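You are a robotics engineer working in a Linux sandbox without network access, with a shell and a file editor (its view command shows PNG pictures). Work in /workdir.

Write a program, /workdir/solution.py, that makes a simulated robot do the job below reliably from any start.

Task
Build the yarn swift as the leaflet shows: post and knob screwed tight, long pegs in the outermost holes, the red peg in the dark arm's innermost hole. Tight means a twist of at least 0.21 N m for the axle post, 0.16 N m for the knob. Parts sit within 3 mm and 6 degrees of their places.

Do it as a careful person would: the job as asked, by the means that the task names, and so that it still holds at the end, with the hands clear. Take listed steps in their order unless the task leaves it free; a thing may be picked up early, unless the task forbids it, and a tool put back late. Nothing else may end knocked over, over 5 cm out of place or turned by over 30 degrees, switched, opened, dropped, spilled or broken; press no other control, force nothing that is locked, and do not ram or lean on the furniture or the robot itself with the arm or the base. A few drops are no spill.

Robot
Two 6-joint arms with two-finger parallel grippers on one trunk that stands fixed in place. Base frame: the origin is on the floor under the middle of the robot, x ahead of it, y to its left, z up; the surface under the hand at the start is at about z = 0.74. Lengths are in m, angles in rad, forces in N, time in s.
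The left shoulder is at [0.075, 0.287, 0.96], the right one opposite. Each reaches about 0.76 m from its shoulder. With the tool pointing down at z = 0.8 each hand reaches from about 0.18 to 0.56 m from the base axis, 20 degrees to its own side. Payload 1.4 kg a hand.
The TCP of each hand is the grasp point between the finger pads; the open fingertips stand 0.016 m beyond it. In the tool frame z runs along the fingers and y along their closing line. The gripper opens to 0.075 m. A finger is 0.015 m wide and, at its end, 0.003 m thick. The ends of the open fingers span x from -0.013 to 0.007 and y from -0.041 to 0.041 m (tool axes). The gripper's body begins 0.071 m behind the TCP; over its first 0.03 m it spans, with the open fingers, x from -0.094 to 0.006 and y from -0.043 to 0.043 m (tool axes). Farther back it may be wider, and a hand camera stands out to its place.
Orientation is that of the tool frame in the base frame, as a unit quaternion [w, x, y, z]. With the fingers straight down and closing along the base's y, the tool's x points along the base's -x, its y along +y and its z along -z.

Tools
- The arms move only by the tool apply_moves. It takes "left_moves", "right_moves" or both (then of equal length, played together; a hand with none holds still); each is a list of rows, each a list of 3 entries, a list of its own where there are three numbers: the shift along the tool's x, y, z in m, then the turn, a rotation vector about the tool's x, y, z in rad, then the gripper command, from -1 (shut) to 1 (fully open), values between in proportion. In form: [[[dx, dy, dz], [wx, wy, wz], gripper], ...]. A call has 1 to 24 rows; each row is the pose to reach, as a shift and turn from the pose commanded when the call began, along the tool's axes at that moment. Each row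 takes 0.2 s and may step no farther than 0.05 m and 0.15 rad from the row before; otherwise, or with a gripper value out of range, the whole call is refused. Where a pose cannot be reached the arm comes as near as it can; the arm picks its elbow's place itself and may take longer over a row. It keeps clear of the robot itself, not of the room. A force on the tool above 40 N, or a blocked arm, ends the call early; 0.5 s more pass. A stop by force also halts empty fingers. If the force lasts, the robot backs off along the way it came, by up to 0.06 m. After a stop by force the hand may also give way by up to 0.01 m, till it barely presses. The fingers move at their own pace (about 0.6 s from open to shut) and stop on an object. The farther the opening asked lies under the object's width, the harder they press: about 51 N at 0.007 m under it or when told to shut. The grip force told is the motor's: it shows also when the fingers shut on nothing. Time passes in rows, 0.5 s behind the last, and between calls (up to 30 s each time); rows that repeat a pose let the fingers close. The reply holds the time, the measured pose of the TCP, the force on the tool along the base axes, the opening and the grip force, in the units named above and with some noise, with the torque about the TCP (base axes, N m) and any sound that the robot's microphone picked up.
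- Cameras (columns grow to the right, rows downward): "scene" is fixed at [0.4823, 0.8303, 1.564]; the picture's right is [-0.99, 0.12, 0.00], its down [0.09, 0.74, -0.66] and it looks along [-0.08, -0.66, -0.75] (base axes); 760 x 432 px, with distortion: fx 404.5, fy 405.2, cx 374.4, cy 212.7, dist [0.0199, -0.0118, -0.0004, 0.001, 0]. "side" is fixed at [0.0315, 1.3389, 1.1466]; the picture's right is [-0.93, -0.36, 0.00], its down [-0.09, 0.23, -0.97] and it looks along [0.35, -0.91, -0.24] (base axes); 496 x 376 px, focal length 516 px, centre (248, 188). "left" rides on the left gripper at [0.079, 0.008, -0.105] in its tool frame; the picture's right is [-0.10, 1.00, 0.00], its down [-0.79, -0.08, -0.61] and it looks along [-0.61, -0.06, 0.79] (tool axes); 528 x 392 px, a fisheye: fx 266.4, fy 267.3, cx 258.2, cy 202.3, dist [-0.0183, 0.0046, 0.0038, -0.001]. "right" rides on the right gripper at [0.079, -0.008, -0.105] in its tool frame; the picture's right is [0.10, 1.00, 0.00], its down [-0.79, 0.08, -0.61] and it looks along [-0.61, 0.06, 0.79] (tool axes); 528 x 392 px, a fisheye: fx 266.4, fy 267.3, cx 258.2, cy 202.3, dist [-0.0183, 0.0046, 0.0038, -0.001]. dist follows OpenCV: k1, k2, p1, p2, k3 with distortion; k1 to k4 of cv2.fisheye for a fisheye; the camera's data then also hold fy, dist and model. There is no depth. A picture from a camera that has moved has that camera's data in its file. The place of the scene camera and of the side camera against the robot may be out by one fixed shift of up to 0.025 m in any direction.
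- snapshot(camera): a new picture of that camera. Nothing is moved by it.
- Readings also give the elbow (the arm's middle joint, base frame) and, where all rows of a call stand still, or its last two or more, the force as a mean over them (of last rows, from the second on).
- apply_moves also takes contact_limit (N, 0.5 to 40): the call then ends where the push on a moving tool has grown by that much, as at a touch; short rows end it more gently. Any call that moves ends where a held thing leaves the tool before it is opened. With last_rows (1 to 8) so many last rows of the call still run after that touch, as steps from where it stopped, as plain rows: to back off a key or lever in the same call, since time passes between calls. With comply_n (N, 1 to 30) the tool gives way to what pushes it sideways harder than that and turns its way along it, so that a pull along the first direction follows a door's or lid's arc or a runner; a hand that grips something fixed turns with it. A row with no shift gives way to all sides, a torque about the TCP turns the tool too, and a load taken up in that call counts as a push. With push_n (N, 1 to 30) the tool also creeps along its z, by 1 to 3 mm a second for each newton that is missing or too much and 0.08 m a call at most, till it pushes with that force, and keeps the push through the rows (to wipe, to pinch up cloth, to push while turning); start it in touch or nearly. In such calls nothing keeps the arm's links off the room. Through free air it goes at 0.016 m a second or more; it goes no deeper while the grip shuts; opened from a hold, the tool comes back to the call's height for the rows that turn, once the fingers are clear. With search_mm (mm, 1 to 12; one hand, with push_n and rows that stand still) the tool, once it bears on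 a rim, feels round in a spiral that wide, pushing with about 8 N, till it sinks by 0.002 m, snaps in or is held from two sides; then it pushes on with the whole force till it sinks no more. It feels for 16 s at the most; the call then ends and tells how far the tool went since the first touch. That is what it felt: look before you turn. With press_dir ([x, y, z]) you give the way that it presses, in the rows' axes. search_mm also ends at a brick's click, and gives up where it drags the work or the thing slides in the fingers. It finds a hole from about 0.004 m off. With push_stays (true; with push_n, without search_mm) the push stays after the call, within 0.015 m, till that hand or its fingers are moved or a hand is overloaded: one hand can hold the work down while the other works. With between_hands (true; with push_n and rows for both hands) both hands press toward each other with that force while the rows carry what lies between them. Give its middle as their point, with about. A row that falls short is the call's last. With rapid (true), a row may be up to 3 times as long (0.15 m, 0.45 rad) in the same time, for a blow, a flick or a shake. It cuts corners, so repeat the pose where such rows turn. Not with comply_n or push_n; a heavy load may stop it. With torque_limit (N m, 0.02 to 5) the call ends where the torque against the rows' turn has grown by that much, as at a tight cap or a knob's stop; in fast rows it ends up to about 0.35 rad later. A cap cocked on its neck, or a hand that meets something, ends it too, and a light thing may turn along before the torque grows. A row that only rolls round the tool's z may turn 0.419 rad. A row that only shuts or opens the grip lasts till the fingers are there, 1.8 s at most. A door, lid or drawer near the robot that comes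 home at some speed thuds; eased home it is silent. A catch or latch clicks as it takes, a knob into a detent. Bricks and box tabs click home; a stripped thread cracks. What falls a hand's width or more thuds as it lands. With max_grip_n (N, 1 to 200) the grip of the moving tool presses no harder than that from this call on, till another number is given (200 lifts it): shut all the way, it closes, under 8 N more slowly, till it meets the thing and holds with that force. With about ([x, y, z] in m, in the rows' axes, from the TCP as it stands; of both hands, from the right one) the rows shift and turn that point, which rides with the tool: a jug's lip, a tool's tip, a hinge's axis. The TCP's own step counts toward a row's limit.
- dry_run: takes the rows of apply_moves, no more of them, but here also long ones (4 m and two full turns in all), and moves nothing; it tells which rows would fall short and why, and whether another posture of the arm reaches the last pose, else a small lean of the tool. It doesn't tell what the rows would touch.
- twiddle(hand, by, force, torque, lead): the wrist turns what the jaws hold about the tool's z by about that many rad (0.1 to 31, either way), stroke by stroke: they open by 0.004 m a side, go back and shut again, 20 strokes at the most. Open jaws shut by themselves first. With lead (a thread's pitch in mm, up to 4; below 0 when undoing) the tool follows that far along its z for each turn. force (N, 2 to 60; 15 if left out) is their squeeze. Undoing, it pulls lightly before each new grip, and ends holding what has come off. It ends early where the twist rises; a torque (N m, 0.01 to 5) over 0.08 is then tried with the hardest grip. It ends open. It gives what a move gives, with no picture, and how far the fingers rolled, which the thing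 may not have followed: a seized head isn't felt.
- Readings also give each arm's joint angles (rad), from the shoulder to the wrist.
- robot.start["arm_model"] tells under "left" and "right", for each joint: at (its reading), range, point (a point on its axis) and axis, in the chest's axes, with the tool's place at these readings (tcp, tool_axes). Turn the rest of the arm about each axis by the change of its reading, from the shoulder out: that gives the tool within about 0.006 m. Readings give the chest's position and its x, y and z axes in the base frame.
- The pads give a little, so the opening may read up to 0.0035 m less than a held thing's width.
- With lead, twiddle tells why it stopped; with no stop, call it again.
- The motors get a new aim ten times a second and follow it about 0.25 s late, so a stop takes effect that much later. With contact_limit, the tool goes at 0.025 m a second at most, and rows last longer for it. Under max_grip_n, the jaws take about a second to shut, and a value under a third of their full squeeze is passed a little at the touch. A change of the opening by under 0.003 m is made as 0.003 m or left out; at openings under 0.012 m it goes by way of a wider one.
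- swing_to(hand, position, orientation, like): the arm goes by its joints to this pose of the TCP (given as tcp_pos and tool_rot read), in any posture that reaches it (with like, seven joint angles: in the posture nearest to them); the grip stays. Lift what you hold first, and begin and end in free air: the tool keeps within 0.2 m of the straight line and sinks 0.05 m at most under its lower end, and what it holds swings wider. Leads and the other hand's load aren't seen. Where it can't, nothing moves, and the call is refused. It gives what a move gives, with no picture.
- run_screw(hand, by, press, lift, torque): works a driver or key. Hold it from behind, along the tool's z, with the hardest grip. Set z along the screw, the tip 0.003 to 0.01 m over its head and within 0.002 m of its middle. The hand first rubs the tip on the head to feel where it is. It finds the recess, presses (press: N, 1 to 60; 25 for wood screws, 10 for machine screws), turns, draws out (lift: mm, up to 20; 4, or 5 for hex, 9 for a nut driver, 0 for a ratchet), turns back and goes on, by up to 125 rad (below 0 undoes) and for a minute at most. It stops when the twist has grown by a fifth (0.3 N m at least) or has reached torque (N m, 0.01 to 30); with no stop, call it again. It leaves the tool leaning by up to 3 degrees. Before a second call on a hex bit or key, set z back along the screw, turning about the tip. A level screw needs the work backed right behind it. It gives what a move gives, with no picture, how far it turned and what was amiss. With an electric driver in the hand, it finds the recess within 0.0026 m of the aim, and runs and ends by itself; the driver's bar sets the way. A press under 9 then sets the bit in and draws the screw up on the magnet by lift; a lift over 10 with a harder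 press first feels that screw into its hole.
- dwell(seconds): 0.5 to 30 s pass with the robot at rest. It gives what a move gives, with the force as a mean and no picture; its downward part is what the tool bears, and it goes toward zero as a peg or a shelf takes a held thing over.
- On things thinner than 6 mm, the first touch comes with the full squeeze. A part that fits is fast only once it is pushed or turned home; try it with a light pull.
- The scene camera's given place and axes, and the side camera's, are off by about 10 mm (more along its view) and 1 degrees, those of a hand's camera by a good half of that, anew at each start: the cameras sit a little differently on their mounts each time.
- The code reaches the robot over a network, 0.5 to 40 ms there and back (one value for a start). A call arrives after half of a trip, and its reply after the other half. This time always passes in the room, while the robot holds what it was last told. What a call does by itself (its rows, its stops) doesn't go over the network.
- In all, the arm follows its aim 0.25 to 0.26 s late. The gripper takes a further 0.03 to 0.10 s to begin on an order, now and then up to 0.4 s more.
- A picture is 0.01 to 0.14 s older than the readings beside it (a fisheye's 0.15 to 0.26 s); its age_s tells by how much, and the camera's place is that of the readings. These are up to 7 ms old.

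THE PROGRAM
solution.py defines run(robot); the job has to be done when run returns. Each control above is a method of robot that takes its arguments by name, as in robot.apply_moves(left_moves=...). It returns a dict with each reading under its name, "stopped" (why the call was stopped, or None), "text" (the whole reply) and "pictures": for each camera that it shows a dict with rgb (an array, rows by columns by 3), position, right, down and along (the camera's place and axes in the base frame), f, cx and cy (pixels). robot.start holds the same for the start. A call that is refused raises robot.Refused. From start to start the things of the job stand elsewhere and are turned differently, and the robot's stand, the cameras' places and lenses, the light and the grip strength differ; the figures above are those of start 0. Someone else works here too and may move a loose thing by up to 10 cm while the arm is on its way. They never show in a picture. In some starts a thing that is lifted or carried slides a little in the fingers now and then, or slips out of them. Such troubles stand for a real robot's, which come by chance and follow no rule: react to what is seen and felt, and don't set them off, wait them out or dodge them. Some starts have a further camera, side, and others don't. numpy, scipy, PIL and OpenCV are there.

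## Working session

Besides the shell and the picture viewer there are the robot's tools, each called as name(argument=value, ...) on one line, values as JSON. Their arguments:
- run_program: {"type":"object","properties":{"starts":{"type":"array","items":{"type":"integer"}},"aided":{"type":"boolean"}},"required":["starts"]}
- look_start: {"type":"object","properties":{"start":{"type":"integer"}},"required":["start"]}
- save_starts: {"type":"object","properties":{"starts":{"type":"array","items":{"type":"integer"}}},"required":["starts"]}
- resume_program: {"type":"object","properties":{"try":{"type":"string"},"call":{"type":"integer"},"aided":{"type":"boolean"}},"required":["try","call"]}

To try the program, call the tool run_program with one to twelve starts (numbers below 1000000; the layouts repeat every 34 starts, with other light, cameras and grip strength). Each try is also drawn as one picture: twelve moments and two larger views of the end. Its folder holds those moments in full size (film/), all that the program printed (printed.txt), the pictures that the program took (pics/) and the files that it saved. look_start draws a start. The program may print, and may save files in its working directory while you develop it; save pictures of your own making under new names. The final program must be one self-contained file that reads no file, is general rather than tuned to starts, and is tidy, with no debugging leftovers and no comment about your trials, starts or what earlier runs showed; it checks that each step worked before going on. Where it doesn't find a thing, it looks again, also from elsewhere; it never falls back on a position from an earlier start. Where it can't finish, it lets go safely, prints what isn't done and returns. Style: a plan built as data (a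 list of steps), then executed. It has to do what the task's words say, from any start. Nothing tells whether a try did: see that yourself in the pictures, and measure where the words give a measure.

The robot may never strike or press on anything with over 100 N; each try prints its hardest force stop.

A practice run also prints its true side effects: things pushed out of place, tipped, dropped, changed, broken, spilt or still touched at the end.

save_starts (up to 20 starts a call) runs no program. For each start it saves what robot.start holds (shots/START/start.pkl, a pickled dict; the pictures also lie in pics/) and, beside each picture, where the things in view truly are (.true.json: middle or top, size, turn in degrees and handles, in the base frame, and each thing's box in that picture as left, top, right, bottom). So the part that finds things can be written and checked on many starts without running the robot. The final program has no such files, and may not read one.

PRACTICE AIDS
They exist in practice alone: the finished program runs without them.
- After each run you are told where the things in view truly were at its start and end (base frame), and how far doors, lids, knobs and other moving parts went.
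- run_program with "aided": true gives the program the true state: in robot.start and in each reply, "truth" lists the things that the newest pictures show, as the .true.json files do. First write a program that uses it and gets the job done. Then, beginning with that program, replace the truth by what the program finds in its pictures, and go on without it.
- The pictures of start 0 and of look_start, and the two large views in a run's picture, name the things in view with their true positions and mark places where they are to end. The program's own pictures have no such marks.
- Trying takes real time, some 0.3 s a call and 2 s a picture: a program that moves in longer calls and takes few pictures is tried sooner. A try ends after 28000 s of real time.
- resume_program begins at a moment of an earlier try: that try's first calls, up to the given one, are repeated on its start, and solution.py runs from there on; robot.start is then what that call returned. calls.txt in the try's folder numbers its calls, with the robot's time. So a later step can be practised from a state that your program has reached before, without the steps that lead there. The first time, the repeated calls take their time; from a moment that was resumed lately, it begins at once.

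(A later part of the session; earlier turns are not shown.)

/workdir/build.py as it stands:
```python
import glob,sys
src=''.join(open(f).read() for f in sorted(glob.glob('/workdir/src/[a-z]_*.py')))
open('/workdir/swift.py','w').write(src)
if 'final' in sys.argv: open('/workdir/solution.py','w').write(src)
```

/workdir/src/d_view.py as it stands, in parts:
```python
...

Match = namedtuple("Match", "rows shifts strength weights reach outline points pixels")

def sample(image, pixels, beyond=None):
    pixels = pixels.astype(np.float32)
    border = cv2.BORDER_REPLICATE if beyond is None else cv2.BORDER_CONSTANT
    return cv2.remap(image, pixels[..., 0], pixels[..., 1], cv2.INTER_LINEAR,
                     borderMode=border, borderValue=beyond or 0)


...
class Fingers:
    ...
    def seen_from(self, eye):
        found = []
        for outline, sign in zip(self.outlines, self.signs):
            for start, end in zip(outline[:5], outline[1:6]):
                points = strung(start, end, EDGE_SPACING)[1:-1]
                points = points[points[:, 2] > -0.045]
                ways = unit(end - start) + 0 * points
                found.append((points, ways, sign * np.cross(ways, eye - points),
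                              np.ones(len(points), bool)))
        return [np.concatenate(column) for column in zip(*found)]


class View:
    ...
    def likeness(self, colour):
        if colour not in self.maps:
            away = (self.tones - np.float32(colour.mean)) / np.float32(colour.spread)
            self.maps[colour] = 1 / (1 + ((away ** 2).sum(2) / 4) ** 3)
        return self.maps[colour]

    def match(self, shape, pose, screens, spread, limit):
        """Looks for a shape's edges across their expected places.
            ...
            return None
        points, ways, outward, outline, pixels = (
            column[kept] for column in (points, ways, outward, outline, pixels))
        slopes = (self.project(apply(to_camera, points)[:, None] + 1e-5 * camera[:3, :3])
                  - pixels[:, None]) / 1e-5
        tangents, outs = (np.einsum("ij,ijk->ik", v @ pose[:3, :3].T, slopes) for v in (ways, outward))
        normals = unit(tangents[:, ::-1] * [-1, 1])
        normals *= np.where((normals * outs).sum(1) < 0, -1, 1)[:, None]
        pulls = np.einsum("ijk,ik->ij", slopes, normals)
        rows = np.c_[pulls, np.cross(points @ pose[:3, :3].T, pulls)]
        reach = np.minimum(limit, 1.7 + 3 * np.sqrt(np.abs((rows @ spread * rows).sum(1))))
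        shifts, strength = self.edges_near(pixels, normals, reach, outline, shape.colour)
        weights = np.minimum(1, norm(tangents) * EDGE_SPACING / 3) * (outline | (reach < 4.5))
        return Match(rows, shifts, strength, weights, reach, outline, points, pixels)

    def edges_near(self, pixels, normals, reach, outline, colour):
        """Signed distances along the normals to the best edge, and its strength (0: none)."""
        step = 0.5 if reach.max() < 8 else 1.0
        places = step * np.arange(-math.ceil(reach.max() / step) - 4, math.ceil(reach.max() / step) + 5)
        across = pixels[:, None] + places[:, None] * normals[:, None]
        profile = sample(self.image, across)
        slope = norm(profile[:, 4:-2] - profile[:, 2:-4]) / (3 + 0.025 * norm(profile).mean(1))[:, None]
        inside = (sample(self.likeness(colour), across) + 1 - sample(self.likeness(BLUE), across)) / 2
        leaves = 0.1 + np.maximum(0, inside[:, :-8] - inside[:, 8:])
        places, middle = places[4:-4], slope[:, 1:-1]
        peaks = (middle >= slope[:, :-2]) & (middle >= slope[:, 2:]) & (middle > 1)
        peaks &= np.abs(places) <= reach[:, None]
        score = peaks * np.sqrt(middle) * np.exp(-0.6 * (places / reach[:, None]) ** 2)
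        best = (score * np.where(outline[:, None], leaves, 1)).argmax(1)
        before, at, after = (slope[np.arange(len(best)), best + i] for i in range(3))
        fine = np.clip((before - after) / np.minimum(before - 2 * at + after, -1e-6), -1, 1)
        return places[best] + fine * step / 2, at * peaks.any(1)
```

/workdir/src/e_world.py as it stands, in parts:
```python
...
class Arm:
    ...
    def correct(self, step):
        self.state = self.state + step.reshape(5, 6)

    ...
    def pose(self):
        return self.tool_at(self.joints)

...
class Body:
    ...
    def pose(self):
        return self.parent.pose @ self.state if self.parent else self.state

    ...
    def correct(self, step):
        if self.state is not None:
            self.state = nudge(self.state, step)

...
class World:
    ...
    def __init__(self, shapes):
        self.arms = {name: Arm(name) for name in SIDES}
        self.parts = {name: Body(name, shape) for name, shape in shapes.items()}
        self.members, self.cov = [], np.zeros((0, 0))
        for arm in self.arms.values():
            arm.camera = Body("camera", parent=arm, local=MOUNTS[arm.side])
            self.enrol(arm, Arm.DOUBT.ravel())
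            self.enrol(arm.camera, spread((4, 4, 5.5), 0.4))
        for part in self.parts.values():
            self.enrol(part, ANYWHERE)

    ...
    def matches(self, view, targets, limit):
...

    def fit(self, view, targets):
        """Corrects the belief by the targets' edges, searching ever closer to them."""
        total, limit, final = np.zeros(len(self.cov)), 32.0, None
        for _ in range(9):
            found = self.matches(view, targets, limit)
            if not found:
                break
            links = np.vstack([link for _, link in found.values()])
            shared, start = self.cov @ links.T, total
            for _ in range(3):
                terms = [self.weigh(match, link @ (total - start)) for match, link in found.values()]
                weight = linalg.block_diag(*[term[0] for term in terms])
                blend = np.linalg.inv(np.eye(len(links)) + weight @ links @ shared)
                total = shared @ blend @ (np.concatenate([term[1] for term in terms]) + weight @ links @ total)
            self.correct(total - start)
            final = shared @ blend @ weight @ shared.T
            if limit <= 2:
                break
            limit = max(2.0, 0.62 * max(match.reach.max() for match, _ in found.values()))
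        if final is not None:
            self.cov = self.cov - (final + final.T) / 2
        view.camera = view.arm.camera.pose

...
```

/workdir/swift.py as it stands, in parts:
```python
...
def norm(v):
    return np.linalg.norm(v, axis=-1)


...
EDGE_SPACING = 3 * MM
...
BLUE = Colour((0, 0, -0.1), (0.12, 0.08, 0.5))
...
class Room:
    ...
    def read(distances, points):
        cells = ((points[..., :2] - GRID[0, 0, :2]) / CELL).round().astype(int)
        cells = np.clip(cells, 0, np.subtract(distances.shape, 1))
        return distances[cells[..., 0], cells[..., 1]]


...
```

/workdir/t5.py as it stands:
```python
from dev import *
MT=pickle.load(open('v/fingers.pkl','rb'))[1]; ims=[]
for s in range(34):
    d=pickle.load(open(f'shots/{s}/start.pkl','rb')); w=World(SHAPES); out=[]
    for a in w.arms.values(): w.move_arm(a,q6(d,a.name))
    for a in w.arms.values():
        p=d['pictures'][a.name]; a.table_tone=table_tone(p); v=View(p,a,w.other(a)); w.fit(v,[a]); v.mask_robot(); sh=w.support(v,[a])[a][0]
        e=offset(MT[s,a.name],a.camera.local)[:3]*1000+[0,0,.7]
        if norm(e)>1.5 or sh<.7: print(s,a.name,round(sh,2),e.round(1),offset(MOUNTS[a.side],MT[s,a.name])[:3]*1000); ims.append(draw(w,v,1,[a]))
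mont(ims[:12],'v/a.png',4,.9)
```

View /workdir/v/a.png

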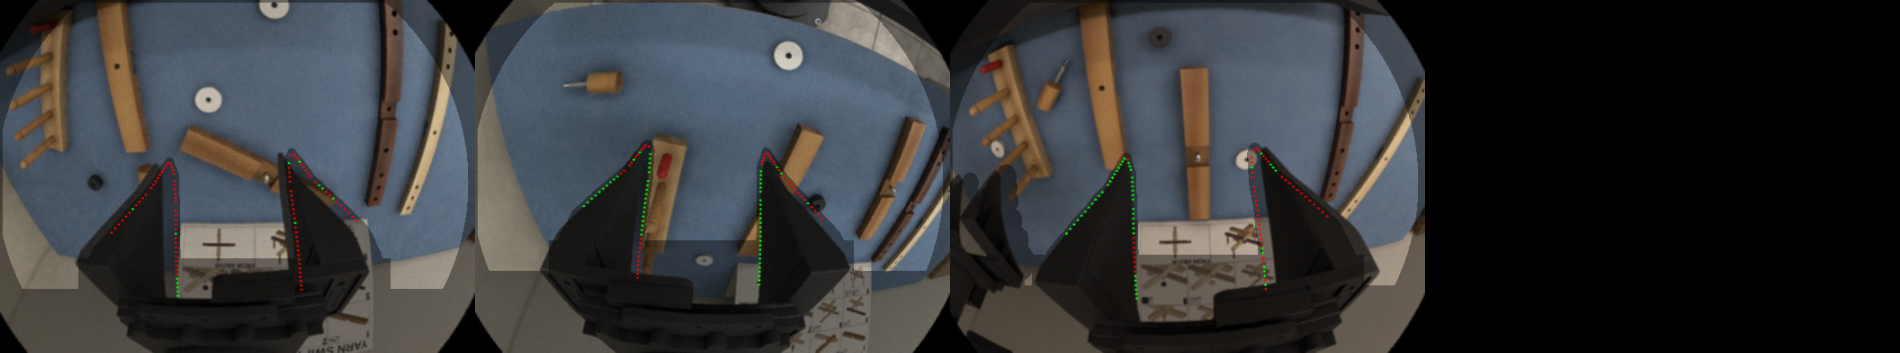

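```bash
cd /workdir && python3 - <<'E'
s=open('src/d_view.py').read()
s=s.replace('"rows shifts strength weights reach outline points pixels"','"colour pixels normals flows rows reach shifts strength weights outline"')
s=s.replace('''        pulls = np.einsum("ijk,ik->ij", slopes, normals)
        rows = np.c_[pulls, np.cross(points @ pose[:3, :3].T, pulls)]
''','''        flows = np.concatenate([slopes, np.cross((points @ pose[:3, :3].T)[..., None], slopes, axis=1)], 1)
        rows = np.einsum("ijk,ik->ij", flows, normals)
''').replace('''        weights = np.minimum(1, norm(tangents) * EDGE_SPACING / 3) * (outline | (reach < 4.5))
        return Match(rows, shifts, strength, weights, reach, outline, points, pixels)
''','''        weights = np.minimum(1, norm(tangents) * EDGE_SPACING / 3) * (outline | (reach < 4.5))
        return Match(shape.colour, pixels, normals, flows, rows, reach, shifts, strength, weights, outline)

    def inside(self, colour):
        return 0.65 * self.likeness(colour) + 0.35 * (1 - self.likeness(BLUE))

    def contrast(self, match, twists, blur):
        """For each twist, how well the outline would part the shape's colour from the rest."""
        chosen = np.flatnonzero(match.outline)[::2]
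        if not len(chosen):
            return 0
        pixels = match.pixels[chosen] + np.tensordot(twists, match.flows[chosen], (1, 1))
        inside = cv2.GaussianBlur(self.inside(match.colour), (0, 0), blur)
        step = blur * match.normals[chosen]
        return 2 * (sample(inside, pixels - step) - sample(inside, pixels + step)) @ match.weights[chosen]
''').replace('''        step = 0.5 if reach.max() < 8 else 1.0
        places = step * np.arange(-math.ceil(reach.max() / step) - 4, math.ceil(reach.max() / step) + 5)
''','''        half = math.ceil(2 * reach.max()) + 4
        places = np.arange(-half, half + 1) / 2
''').replace('''        inside = (sample(self.likeness(colour), across) + 1 - sample(self.likeness(BLUE), across)) / 2
''','''        inside = sample(self.inside(colour), across)
''').replace("fine * step / 2","fine / 4")
open('src/d_view.py','w').write(s)
s=open('src/e_world.py').read()
a=s.index('    def fit(self'); b=s.index('            links = np.vstack')
s=s[:a]+'''    def rough_fit(self, view, found):
        """Searches at random for the best step in those ways in which the doubt spans pixels."""
        links = np.vstack([link for _, link in found.values()])
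        values, vectors = np.linalg.eigh(links @ self.cov @ links.T)
        steps = self.cov @ links.T @ vectors[:, values > 1e-10] / np.sqrt(values[values > 1e-10])
        effects = [match.rows @ link @ steps / math.sqrt(len(match.rows)) for match, link in found.values()]
        _, sizes, ways = np.linalg.svd(np.vstack(effects), full_matrices=False)
        steps = steps @ ways[sizes > min(1.0, sizes[0] / 2)][:10].T
        mean, scatter = np.zeros(steps.shape[1]), 1.5 * np.eye(steps.shape[1])
        for blur in (6, 4, 3, 2):
            draws = self.random.multivariate_normal(mean, scatter, 1200)
            scores = sum(view.contrast(match, draws @ (link @ steps).T, blur) for match, link in found.values())
            best = draws[np.argsort(0.25 * (draws ** 2).sum(1) - scores)[:25]]
            mean, scatter = best[:10].mean(0), np.cov(best.T) + 0.02 * scatter
        return steps @ mean

    def fit(self, view, targets):
        """Corrects the belief by the targets' edges, searching ever closer to them."""
        total, limit, final = np.zeros(len(self.cov)), 7.0, None
        found = self.matches(view, targets, 10.0)
        if any(np.median(match.reach) > 7 for match, _ in found.values()):
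            total = self.rough_fit(view, found)
            self.correct(total)
        while found := self.matches(view, targets, limit):
'''+s[b:]
s=s.replace("0.62 * max(match.reach.max()","0.7 * max(match.reach.max()").replace('''        self.members, self.cov = [], np.zeros((0, 0))
''','''        self.members, self.cov, self.random = [], np.zeros((0, 0)), np.random.default_rng(0)
''')
open('src/e_world.py','w').write(s)
E
python3 build.py; export OMP_NUM_THREADS=1 OPENBLAS_NUM_THREADS=1; python3 t5.py; python3 t4.py runs/009_start{0,3,6,11,14} > /tmp/a & python3 t4.py runs/009_start{16,18,21,28,31} >/tmp/b; wait; cat /tmp/a /tmp/b
```

```text
0 left 0.14 [-4.   8.1  6.7] [ 3.301 -2.328 -4.369]
0 right 0.13 [0.1 9.2 9.1] [ 1.321 -2.724 -7.066]
1 left 0.12 [ -0.2 -10.2   2.6] [ 3.494  1.792 -5.766]
1 right 0.08 [-4.1 -7.2  3. ] [4.478 3.376 2.023]
2 left 0.09 [-4.3 -9.5  2.7] [ 7.215  4.428 -3.084]
2 right 0.22 [-5.4 17.7  4.1] [ 9.325 -5.336 -8.863]
3 left 0.12 [-1.2 -8.1  1.6] [-0.041 -0.921 -0.489]
3 right 0.11 [ 1.2 11.5  2.4] [-3.103 -3.627 -3.971]
4 left 0.04 [ 2.7 -9.  -2.8] [-2.243 -0.286  4.142]
4 right 0.1 [4.7 7.8 7.5] [-5.237 -2.363 -4.914]
5 left 0.23 [ 0.  -9.1 -3.9] [ 1.771  1.824 -2.195]
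5 right 0.09 [ 3.7 -5.   0.6] [-3.399  2.69   2.786]
6 left 0.1 [-3.4  9.   2. ] [-0.459  0.09  -4.584]
6 right 0.05 [0.8 9.4 2. ] [-0.551 -1.174 -0.856]
7 left 0.15 [  2.8 -10.6  -1.2] [-3.766  0.515  3.77 ]
7 right 0.08 [ 3.9  6.6 -9.6] [-4.059 -2.289 11.071]
8 left 0.15 [ 1.7 11.9 -1.9] [-1.264 -8.029  1.15 ]
8 right 0.1 [ 0.8 -9.7  1.4] [-1.242 -0.005  3.469]
9 left 0.16 [ -4.7 -12.9   2.2] [ 2.76   9.486 -3.156]
9 right 0.15 [-1.6 -6.8  5.6] [ 1.99   1.989 -0.858]
10 left 0.11 [  4.1 -10.6  -0.6] [-4.277  4.674 -0.83 ]
10 right 0.17 [16.2 -0.9 -7.2] [-11.153   3.962  11.568]
11 left 0.22 [ 1.9 -9.4 -2.7] [-2.48  -3.184 -2.969]
11 right 0.13 [ 1.7 14.5 -7.7] [ 3.233 -1.135 -2.422]
12 left 0.08 [-0.2  9.9 -4.9] [ 0.683 -2.966  1.09 ]
12 right 0.05 [-3.6 12.   3.9] [ 3.146 -5.334 -2.097]
13 left 0.15 [-1.5  9.5  5.3] [ 6.027 -1.637 -6.797]
13 right 0.04 [ 2.6 10.4 -1.4] [-0.867 -1.549  2.443]
14 left 0.07 [-1.5  8.6  9.7] [ 3.909 -5.252 -7.293]
14 right 0.03 [-2.1  8.1 -2.3] [ 4.483 -3.623  5.376]
15 left 0.12 [-1.2 -9.5  8.2] [ 0.095 -2.598 -3.144]
15 right 0.23 [-2.5 -6.5  6.8] [0.6   3.78  0.123]
16 left 0.03 [ 4.5 -7.8 -9.1] [-1.027 -1.765 14.744]
16 right 0.12 [-6.9 -9.3  3.1] [ 2.115  2.897 -2.908]
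17 left 0.11 [-4.  12.7 -3.5] [ 0.129 -3.701  1.938]
17 right 0.06 [-0.5 -8.9  4. ] [-3.164  2.38  -3.646]
18 left 0.08 [-3.1  8.8  5.1] [ 0.494 -1.541 -2.292]
18 right 0.14 [ 2.6 10.1  2.1] [-4.563 -1.063 -2.928]
19 left 0.12 [ 3.6  7.6 -4.9] [-7.293 -2.552  5.044]
19 right 0.15 [ 0.2  9.1 -2.7] [ 2.869 -3.572  2.944]
20 left 0.11 [  4.9 -11.3  -7.1] [-4.185  4.115 13.936]
20 right 0.05 [-4.8  8.8  4.1] [4.699 2.153 0.068]
21 left 0.07 [0.3 9.1 4.5] [-3.722  1.461 -6.287]
21 right 0.11 [-5.3 -6.  11.5] [ 4.226  1.06  -6.355]
22 left 0.21 [-1.5  4.3  0.3] [ 4.155 -0.504  1.939]
22 right 0.04 [-2.7 11.   9.9] [ 4.245 -4.744 -6.057]
23 left 0.19 [ 3.8 -9.5 -1.3] [-4.944  2.254  0.715]
23 right 0.03 [2.9 9.  0.3] [-2.675 -4.403  1.084]
24 left 0.11 [  6.4  18.9 -11.1] [-7.277 -8.009  8.948]
24 right 0.1 [-0.6 -9.9  8.1] [ 3.107  5.771 -6.134]
25 left 0.22 [-0.2 -8.7  5.9] [ 3.216  1.062 -0.865]
25 right 0.14 [-4.8  9.  12.4] [  1.736  -2.7   -13.41 ]
26 left 0.21 [0.4 9.7 7.8] [-0.486 -3.054 -3.202]
26 right 0.19 [  3.  -14.5  -0.3] [-1.39   1.468  0.002]
27 left 0.08 [  7.8   8.2 -10.6] [-7.461 -3.253  8.604]
27 right 0.04 [0.6 9.9 1.1] [-0.094 -1.676  2.574]
28 left 0.13 [ 5.7  8.7 -6.9] [-2.4    1.234  6.69 ]
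28 right 0.23 [ 6.2 -3.2 -5. ] [-3.718  4.37  11.072]
29 left 0.25 [ 4.6 15.9 -6.4] [-1.461 -2.961  0.429]
29 right 0.2 [-3.  14.8  4.2] [ 5.281 -5.675 -4.856]
30 left 0.11 [ 1.   7.4 -1. ] [1.686 0.353 4.184]
30 right 0.09 [  1.  -10.2  -2.7] [-1.453  1.852  3.5  ]
31 left 0.09 [-1.3 -9.9 13.1] [  6.696   4.572 -10.533]
31 right 0.14 [ 0.5 11.2  3.4] [ 1.522 -6.34  -3.316]
32 left 0.1 [ 1.4  7.1 -0. ] [0.068 0.236 5.46 ]
32 right 0.11 [ -2.4 -12.   -3.2] [-3.75   1.221  3.381]
33 left 0.09 [ 5.7  8.2 -3.9] [-1.024 -2.54   5.21 ]
33 right 0.07 [-1.6 -5.2  8.1] [ 2.536  1.269 -2.11 ]
0 18.3s ba22!!! fo11 da18 li33!!! ho20!!! re17 | fo10 kn15 | missing ['base', 'dark arm', 'light arm', 'holder', 'post', 'red peg', 'washer 1', 'washer 2', 'long peg 1', 'long peg 2', 'long peg 3', 'long peg 4']
3 18.6s ba8 fo8 da8 li6 ho12 re12 | ba8 da9 li6 | missing ['foot', 'holder', 'knob', 'post', 'red peg', 'washer 1', 'washer 2', 'long peg 1', 'long peg 2', 'long peg 3', 'long peg 4']
6 16.5s ba23!!! fo16 da26!!! li39!!! ho16 re11 | fo16 wa807!!! | missing ['base', 'dark arm', 'light arm', 'holder', 'knob', 'post', 'red peg', 'washer 2', 'long peg 1', 'long peg 2', 'long peg 3', 'long peg 4']
11 16.6s ba19 fo24!!! da22!!! li16 ho25!!! re25!!! | ba18 fo23!!! wa18 | missing ['dark arm', 'light arm', 'holder', 'knob', 'post', 'red peg', 'washer 2', 'long peg 1', 'long peg 2', 'long peg 3', 'long peg 4']
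14 24.3s ba19 fo13 da16 li19 ho7 re6 | ho6 re6 wa9 | missing ['base', 'foot', 'dark arm', 'light arm', 'knob', 'post', 'washer 2']
16 19.8s ba14 fo14 da12 li13 ho21!!! re19 | ba14 li218!!! kn17 po19 wa19 | missing ['foot', 'dark arm', 'holder', 'red peg', 'washer 2', 'long peg 1', 'long peg 2', 'long peg 3', 'long peg 4']
18 21.5s ba22!!! fo34!!! da13 li41!!! ho34!!! re32!!! | kn47!!! wa23!!! | missing ['base', 'foot', 'dark arm', 'light arm', 'holder', 'post', 'red peg', 'washer 2', 'long peg 1', 'long peg 2', 'long peg 3', 'long peg 4']
21 21.7s ba14 fo21!!! da18 li21!!! ho18 re16 | fo20 ho18 re16 | missing ['base', 'dark arm', 'light arm', 'knob', 'post', 'washer 1', 'washer 2']
28 18.2s ba11 fo16 da11 li19 ho23!!! re21!!! | da8 | missing ['base', 'foot', 'light arm', 'holder', 'knob', 'post', 'red peg', 'washer 1', 'washer 2', 'long peg 1', 'long peg 2', 'long peg 3', 'long peg 4']
31 22.9s ba2 fo3 da7 li2 ho2 re2 | da6 li6 | missing ['base', 'foot', 'holder', 'knob', 'post', 'red peg', 'washer 1', 'washer 2', 'long peg 1', 'long peg 2', 'long peg 3', 'long peg 4']
```

```bash
cd /workdir && sed -i 's/sign \* np.cross(ways, eye - points)/sign * np.cross(eye - points, ways)/' src/d_view.py && python3 build.py; export OMP_NUM_THREADS=1 OPENBLAS_NUM_THREADS=1; python3 t5.py 2>&1 | tail -8; python3 t4.py runs/009_start{0,3,6,11,14} > /tmp/a & python3 t4.py runs/009_start{16,18,21,28,31} >/tmp/b; wait; cat /tmp/a /tmp/b
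```

```text
Traceback (most recent call last):
  File "/workdir/t5.py", line 10, in <module>
    mont(ims[:12],'v/a.png',4,.9)
    ~~~~^^^^^^^^^^^^^^^^^^^^^^^^^
  File "/workdir/mont.py", line 12, in mont
    H=max(i.shape[0] for i in L);W=max(i.shape[1] for i in L)
ValueError: max() iterable argument is empty
0 16.8s ba3 fo3 da4 li4 ho4 re4 | ba3 fo3 da4 li4 kn3 po5 wa6 wa5 | missing ['holder', 'red peg', 'long peg 1', 'long peg 2', 'long peg 3', 'long peg 4']
3 19.2s ba6 fo5 da7 li8 ho4 re3 | ba6 fo5 da7 li7 ho3 kn5 po5 re3 wa5 wa6 | missing []
6 19.8s ba5 fo6 da6 li5 ho8 re8 | ba5 fo6 da6 li5 ho8 po11 re8 wa6 wa8 | missing ['knob']
11 20.9s ba10 fo11 da295!!! li297!!! ho11 re12 | ba10 fo11 da10 li8 ho12 po11 re12 wa10 wa10 | missing ['knob']
14 18.4s ba13 fo13 da12 li12 ho12 re13 | ba13 fo13 da12 li12 ho12 kn12 po14 re13 wa13 wa13 | missing []
16 19.3s ba7 fo8 da5 li5 ho9 re9 | ba7 fo8 da5 li5 ho9 kn9 po9 re9 wa8 | missing ['washer 2']
18 19.5s ba9 fo9 da220!!! li7 ho10 re9 | ba9 fo10 da7 li7 ho10 kn11 po8 re9 wa9 wa10 | missing []
21 20.8s ba4 fo6 da5 li6 ho4 re4 | ba5 fo8 da6 ho6 kn6 po3 re5 wa4 wa6 | missing ['light arm']
28 19.2s ba13 fo12 da14 li15 ho10 re11 | ba13 fo12 da14 li15 ho11 po10 re11 wa11 wa12 | missing ['knob']
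31 22.4s ba8 fo8 da8 li9 ho6 re5 | ba8 fo8 da9 li9 ho6 kn5 po6 re5 wa8 wa6 | missing []
```

```bash
cd /workdir && wc -l src/*.py *.py && cat src/a_geom.py src/b_arm.py
```

```text
   138 src/a_geom.py
   105 src/b_arm.py
   163 src/c_shapes.py
   162 src/d_view.py
   263 src/e_world.py
   129 src/f_find.py
   132 src/g_space.py
    73 src/h_rig.py
     4 build.py
    64 dev.py
    12 e1.py
    19 e10.py
    20 e11.py
    13 e2.py
    17 e3.py
    26 e4.py
    47 e5.py
    34 e6.py
    71 e7.py
    22 e8.py
    18 e9.py
    17 k0.py
    22 lay.py
    17 mont.py
    28 solution.py
  1165 swift.py
    18 t1.py
    27 t2.py
    15 t3.py
    28 t4.py
    10 t5.py
    13 tab.py
  2892 total
"""Builds the yarn swift with two arms, guided by the cameras on the hands.

One Kalman filter holds the poses of all parts and the calibration of both arms; every
picture corrects it by the edges of the parts. A sampling planner chooses hands, grasps,
places to regrasp and paths. The job itself is the list of steps at the end of the file.
"""
import math
from collections import namedtuple

import cv2
import numpy as np
from scipy import linalg, ndimage
from scipy.spatial.transform import Rotation


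class Trouble(Exception):
    """Something didn't go as planned; the step may be tried again."""


# ---------------------------------------------------------------- geometry

X, Y, Z = np.eye(3)
DOWN = np.diag([-1.0, 1.0, -1.0])
PI = math.pi
DEG = PI / 180
MM = 0.001
TABLE = 0.74


def unit(v):
    v = np.asarray(v, float)
    return v / (np.linalg.norm(v, axis=-1, keepdims=True) + 1e-12)


def norm(v):
    return np.linalg.norm(v, axis=-1)


def wrap(angle, period=2 * PI):
    return (angle + period / 2) % period - period / 2


def rot(vector):
    return cv2.Rodrigues(np.asarray(vector, float))[0]


def rotvec(matrix):
    return Rotation.from_matrix(matrix[..., :3, :3]).as_rotvec()


def spins(axis, angles):
    """Rotation matrices about axis 0, 1 or 2, for any number of angles."""
    a, b = (axis + 1) % 3, (axis + 2) % 3
    matrix = np.zeros(np.shape(angles) + (3, 3))
    matrix[..., axis, axis] = 1
    matrix[..., a, a] = matrix[..., b, b] = np.cos(angles)
    matrix[..., b, a] = np.sin(angles)
    matrix[..., a, b] = -np.sin(angles)
    return matrix


def frame(position=(0, 0, 0), axes=np.eye(3)):
    pose = np.zeros(np.broadcast_shapes(np.shape(position)[:-1], axes.shape[:-2]) + (4, 4))
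    pose[..., :3, :3], pose[..., :3, 3], pose[..., 3, 3] = axes, position, 1
    return pose


def inv(pose):
    back = pose[..., :3, :3].swapaxes(-1, -2)
    return frame(-(back @ pose[..., :3, 3:])[..., 0], back)


def apply(pose, points):
    points = np.asarray(points, float)
    if points.ndim == 1:
        return pose[..., :3, :3] @ points + pose[..., :3, 3]
    return points @ pose[..., :3, :3].swapaxes(-1, -2) + pose[..., None, :3, 3]


def heading(pose):
    return math.atan2(pose[1, 0], pose[0, 0])


def lean(pose):
    """Angle between a frame's z axis and the vertical."""
    return math.acos(np.clip(pose[2, 2], -1, 1))


def nudge(pose, twist):
    """Shift a frame and turn it about its own origin, both along the outer axes."""
    return frame(pose[:3, 3] + twist[:3], rot(twist[3:]) @ pose[:3, :3])


def offset(pose, other):
    """The twist that nudges pose onto other."""
    return np.r_[other[:3, 3] - pose[:3, 3], rotvec(other[:3, :3] @ pose[:3, :3].T)]


def shifted(pose, shift):
    return frame(pose[..., :3, 3] + shift, pose[..., :3, :3])


def turned(pose, point, vector):
    """Turn a frame about a point."""
    turn = rot(vector)
    return frame(point + turn @ (pose[:3, 3] - point), turn @ pose[:3, :3])


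def carry(source, target):
    """Matrix that restates a twist about one point as a twist about another."""
    x, y, z = np.asarray(target) - source
    matrix = np.eye(6)
    matrix[:3, 3:] = [[0, z, -y], [-z, 0, x], [y, -x, 0]]
    return matrix


def both(pose):
    """Matrix that takes a twist from a frame's own axes to the outer ones."""
    return np.kron(np.eye(2), pose[:3, :3])


def tool_axes(yaw, tilt=0.0, roll=0.0):
    """Fingers down, swung forward by tilt toward the heading yaw, then rolled."""
    return spins(2, yaw) @ spins(1, -np.asarray(tilt)) @ DOWN @ spins(2, roll)


def strung(start, end, spacing):
    count = max(2, 1 + math.ceil(norm(np.subtract(end, start)) / spacing))
    return np.linspace(start, end, count)


def distance_to(points, solid):
    """Signed distance to an upright box with rounded corners: centre, half sizes, radius."""
    beyond = np.abs(points - solid[:3]) - solid[3:6]
    x, y = beyond[..., 0] + solid[6], beyond[..., 1] + solid[6]
    side = np.hypot(np.maximum(x, 0), np.maximum(y, 0)) + np.minimum(np.maximum(x, y), 0) - solid[6]
    top = beyond[..., 2]
    return np.hypot(np.maximum(side, 0), np.maximum(top, 0)) + np.minimum(np.maximum(side, top), 0)


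# ---------------------------------------------------------------- the robot's build

SIDES = {"left": 1, "right": -1}
UPPER_ARM, FOREARM, CRANK = 0.264, math.hypot(0.245, 0.06), math.atan2(0.06, 0.245)
WRIST_DROP = 0.074
WRIST_TO_TCP = np.array([0.044, 0, 0.1663])
LOWEST = np.array([-2.583, -1.536, 0.035, -1.536, 0.035, -2.059])
HIGHEST = np.array([3.019, 2.059, 3.054, 1.536, 3.107, 2.059])
FULL_GAP = 0.075
SHELF = np.array([-0.04, 0, 0.8275, 0.2, 0.45, 0.0275, 0])
MOUNTS = {
    1: frame((0.0793, 0.008, -0.105), rot([-0.4964, -0.5476, 1.6013])),
    -1: frame((0.0793, -0.008, -0.105), rot([-0.5335, -0.4841, 1.4150])),
}
# Outline of the two fingers as a hand's camera sees it: x, distance behind the pad, z.
FINGER_OUTLINES = MM * np.array([
    [[-79.9, 4.17, -68.2], [-17.5, -0.13, 0.33], [-4.33, -0.23, 14.64], [7.66, 0.87, 16.46],
     [6.54, 7.13, -12.78], [6.47, 24.38, -53.98], [6.1, 25.15, -62.8]],
    [[-65.8, 3.33, -52.4], [-12.8, -0.1, 6.02], [1.98, -0.08, 16.02], [6.48, 2.2, 16.09],
     [6.18, 7.61, -12.46], [5.66, 23.65, -50.02], [4.05, 24.89, -67.3]]])
# Balls that fill a finger (y counts from its pad) and the rest of a hand: x, y, z, radius.
FINGER_BALLS = MM * np.array(
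    [(x, y, z, r) for xs, y, z, r in [
        ((-2, 4), 1.5, 13.5, 3), ((-10, 2), 2.5, 4, 4), ((-20, -9, 2), 3, -8, 5),
        ((-34, -17, -1), 6, -25, 7), ((-48, -26, -4), 10, -42, 10),
        ((-63, -35, -7), 13, -60, 13)] for x in xs])
BODY_BALLS = MM * np.array(
    [(x, y, -87, 18) for x in (-78, -44, -10) for y in (-28, 0, 28)]
    + [(-44, 0, -125, 40), (-44, 0, -166, 40), (-85, 0, -166, 35),
       (15, 0, -125, 18), (50, 0, -125, 18), (88, 0, -117, 23)])
# Balls along the links: from which joint, how far toward the next, radius.
LINK_BALLS = [(3, 0, 0.045), (2, 0.75, 0.04), (2, 0.5, 0.045), (2, 0.25, 0.05), (2, 0, 0.05),
              (1, 0.7, 0.045), (1, 0.35, 0.045), (1, 0, 0.055), (0, 0, 0.055)]
# Masses of the links, placed in the same way.
LINK_MASSES = [(1, 0.49, 1.2), (2, 0.49, 1.0), (3, 0.3, 0.45), (4, 0, 0.4)]


def forward(side, joints):
    """Tool frames, and points and directions of the six joints' axes, for joint angles."""
    slew, shoulder, elbow, pitch, yaw, roll = np.moveaxis(joints, -1, 0)
    plane = spins(2, -side * slew)
    out = plane[..., 0]

    def link(length, angle):
        return length * (np.sin(angle)[..., None] * out + np.cos(angle)[..., None] * Z)

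    slope = shoulder + elbow + pitch - PI
    root = np.array([0.06, 0.3 * side, 0.96]) + 0 * out
    points = [root - 0.06 * Z, root + 0.02 * out]
    points.append(points[-1] + link(UPPER_ARM, shoulder))
    points.append(points[-1] + link(FOREARM, shoulder + elbow - CRANK))
    points += [points[-1] - link(WRIST_DROP, slope)] * 2
    pitched = plane @ spins(1, slope)
    yawed = pitched @ spins(0, side * (yaw - PI / 2))
    axes = yawed @ spins(2, side * roll) @ DOWN
    ways = [-side * plane[..., 2]] + [plane[..., 1]] * 3
    ways += [side * pitched[..., 0], side * yawed[..., 2]]
    return (frame(points[-1] + axes @ WRIST_TO_TCP, axes),
            np.stack(points, -2), np.stack(ways, -2))


def backward(side, tools):
    """Joint angles for tool frames, and the cosine of the elbow's bend (over 1: too far)."""
    wrist = apply(tools, -WRIST_TO_TCP) - [0.06, 0.3 * side, 0.96]
    bearing = np.arctan2(wrist[..., 1], wrist[..., 0])
    axes = spins(2, -bearing) @ tools[..., :3, :3]
    yaw = np.arcsin(np.clip(axes[..., 1, 2], -1, 1))
    slope = np.arctan2(-axes[..., 0, 2], -axes[..., 2, 2])
    out = norm(wrist[..., :2]) - 0.02 + WRIST_DROP * np.sin(slope)
    up = wrist[..., 2] + WRIST_DROP * np.cos(slope)
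    stretch = (out ** 2 + up ** 2 - UPPER_ARM ** 2 - FOREARM ** 2) / (2 * UPPER_ARM * FOREARM)
    bend = np.arccos(np.clip(stretch, -1, 1))
    shoulder = np.arctan2(out, up) - np.arctan2(FOREARM * np.sin(bend),
                                                UPPER_ARM + FOREARM * np.cos(bend))
    rest = spins(0, -yaw) @ spins(1, -slope) @ axes @ DOWN
    joints = [-side * bearing, shoulder, bend + CRANK, slope + PI - shoulder - bend - CRANK,
              PI / 2 + side * yaw, side * np.arctan2(rest[..., 1, 0], rest[..., 0, 0])]
    return np.stack(joints, -1), stretch


def along_links(points, table):
    return np.stack([points[..., i, :] * (1 - share) + points[..., i + 1, :] * share
                     for i, share, _ in table], -2)


def gravity_torques(side, joints):
    tools, points, ways = forward(side, joints)
    centres = np.concatenate([along_links(points, LINK_MASSES),
                              apply(tools, [[-0.039, 0, -0.086]])], -2)
    weights = 9.81 * np.array([mass for _, _, mass in LINK_MASSES] + [0.6])
    borne = np.arange(5) + 1 >= np.arange(6)[:, None]
    levers = ((centres[..., None, :, :] - points[..., None, :]) * (borne * weights)[..., None]).sum(-2)
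    return (ways * np.cross(levers, -Z)).sum(-1)


def joint_jacobian(side, joints):
    tool, points, ways = forward(side, joints)
    return np.r_[np.cross(ways, tool[:3, 3] - points).T, ways.T]


def hand_balls(gap):
    finger = FINGER_BALLS + [0, gap / 2, 0, 0]
    return np.r_[finger, finger * [1, -1, 1, 1], BODY_BALLS]
```

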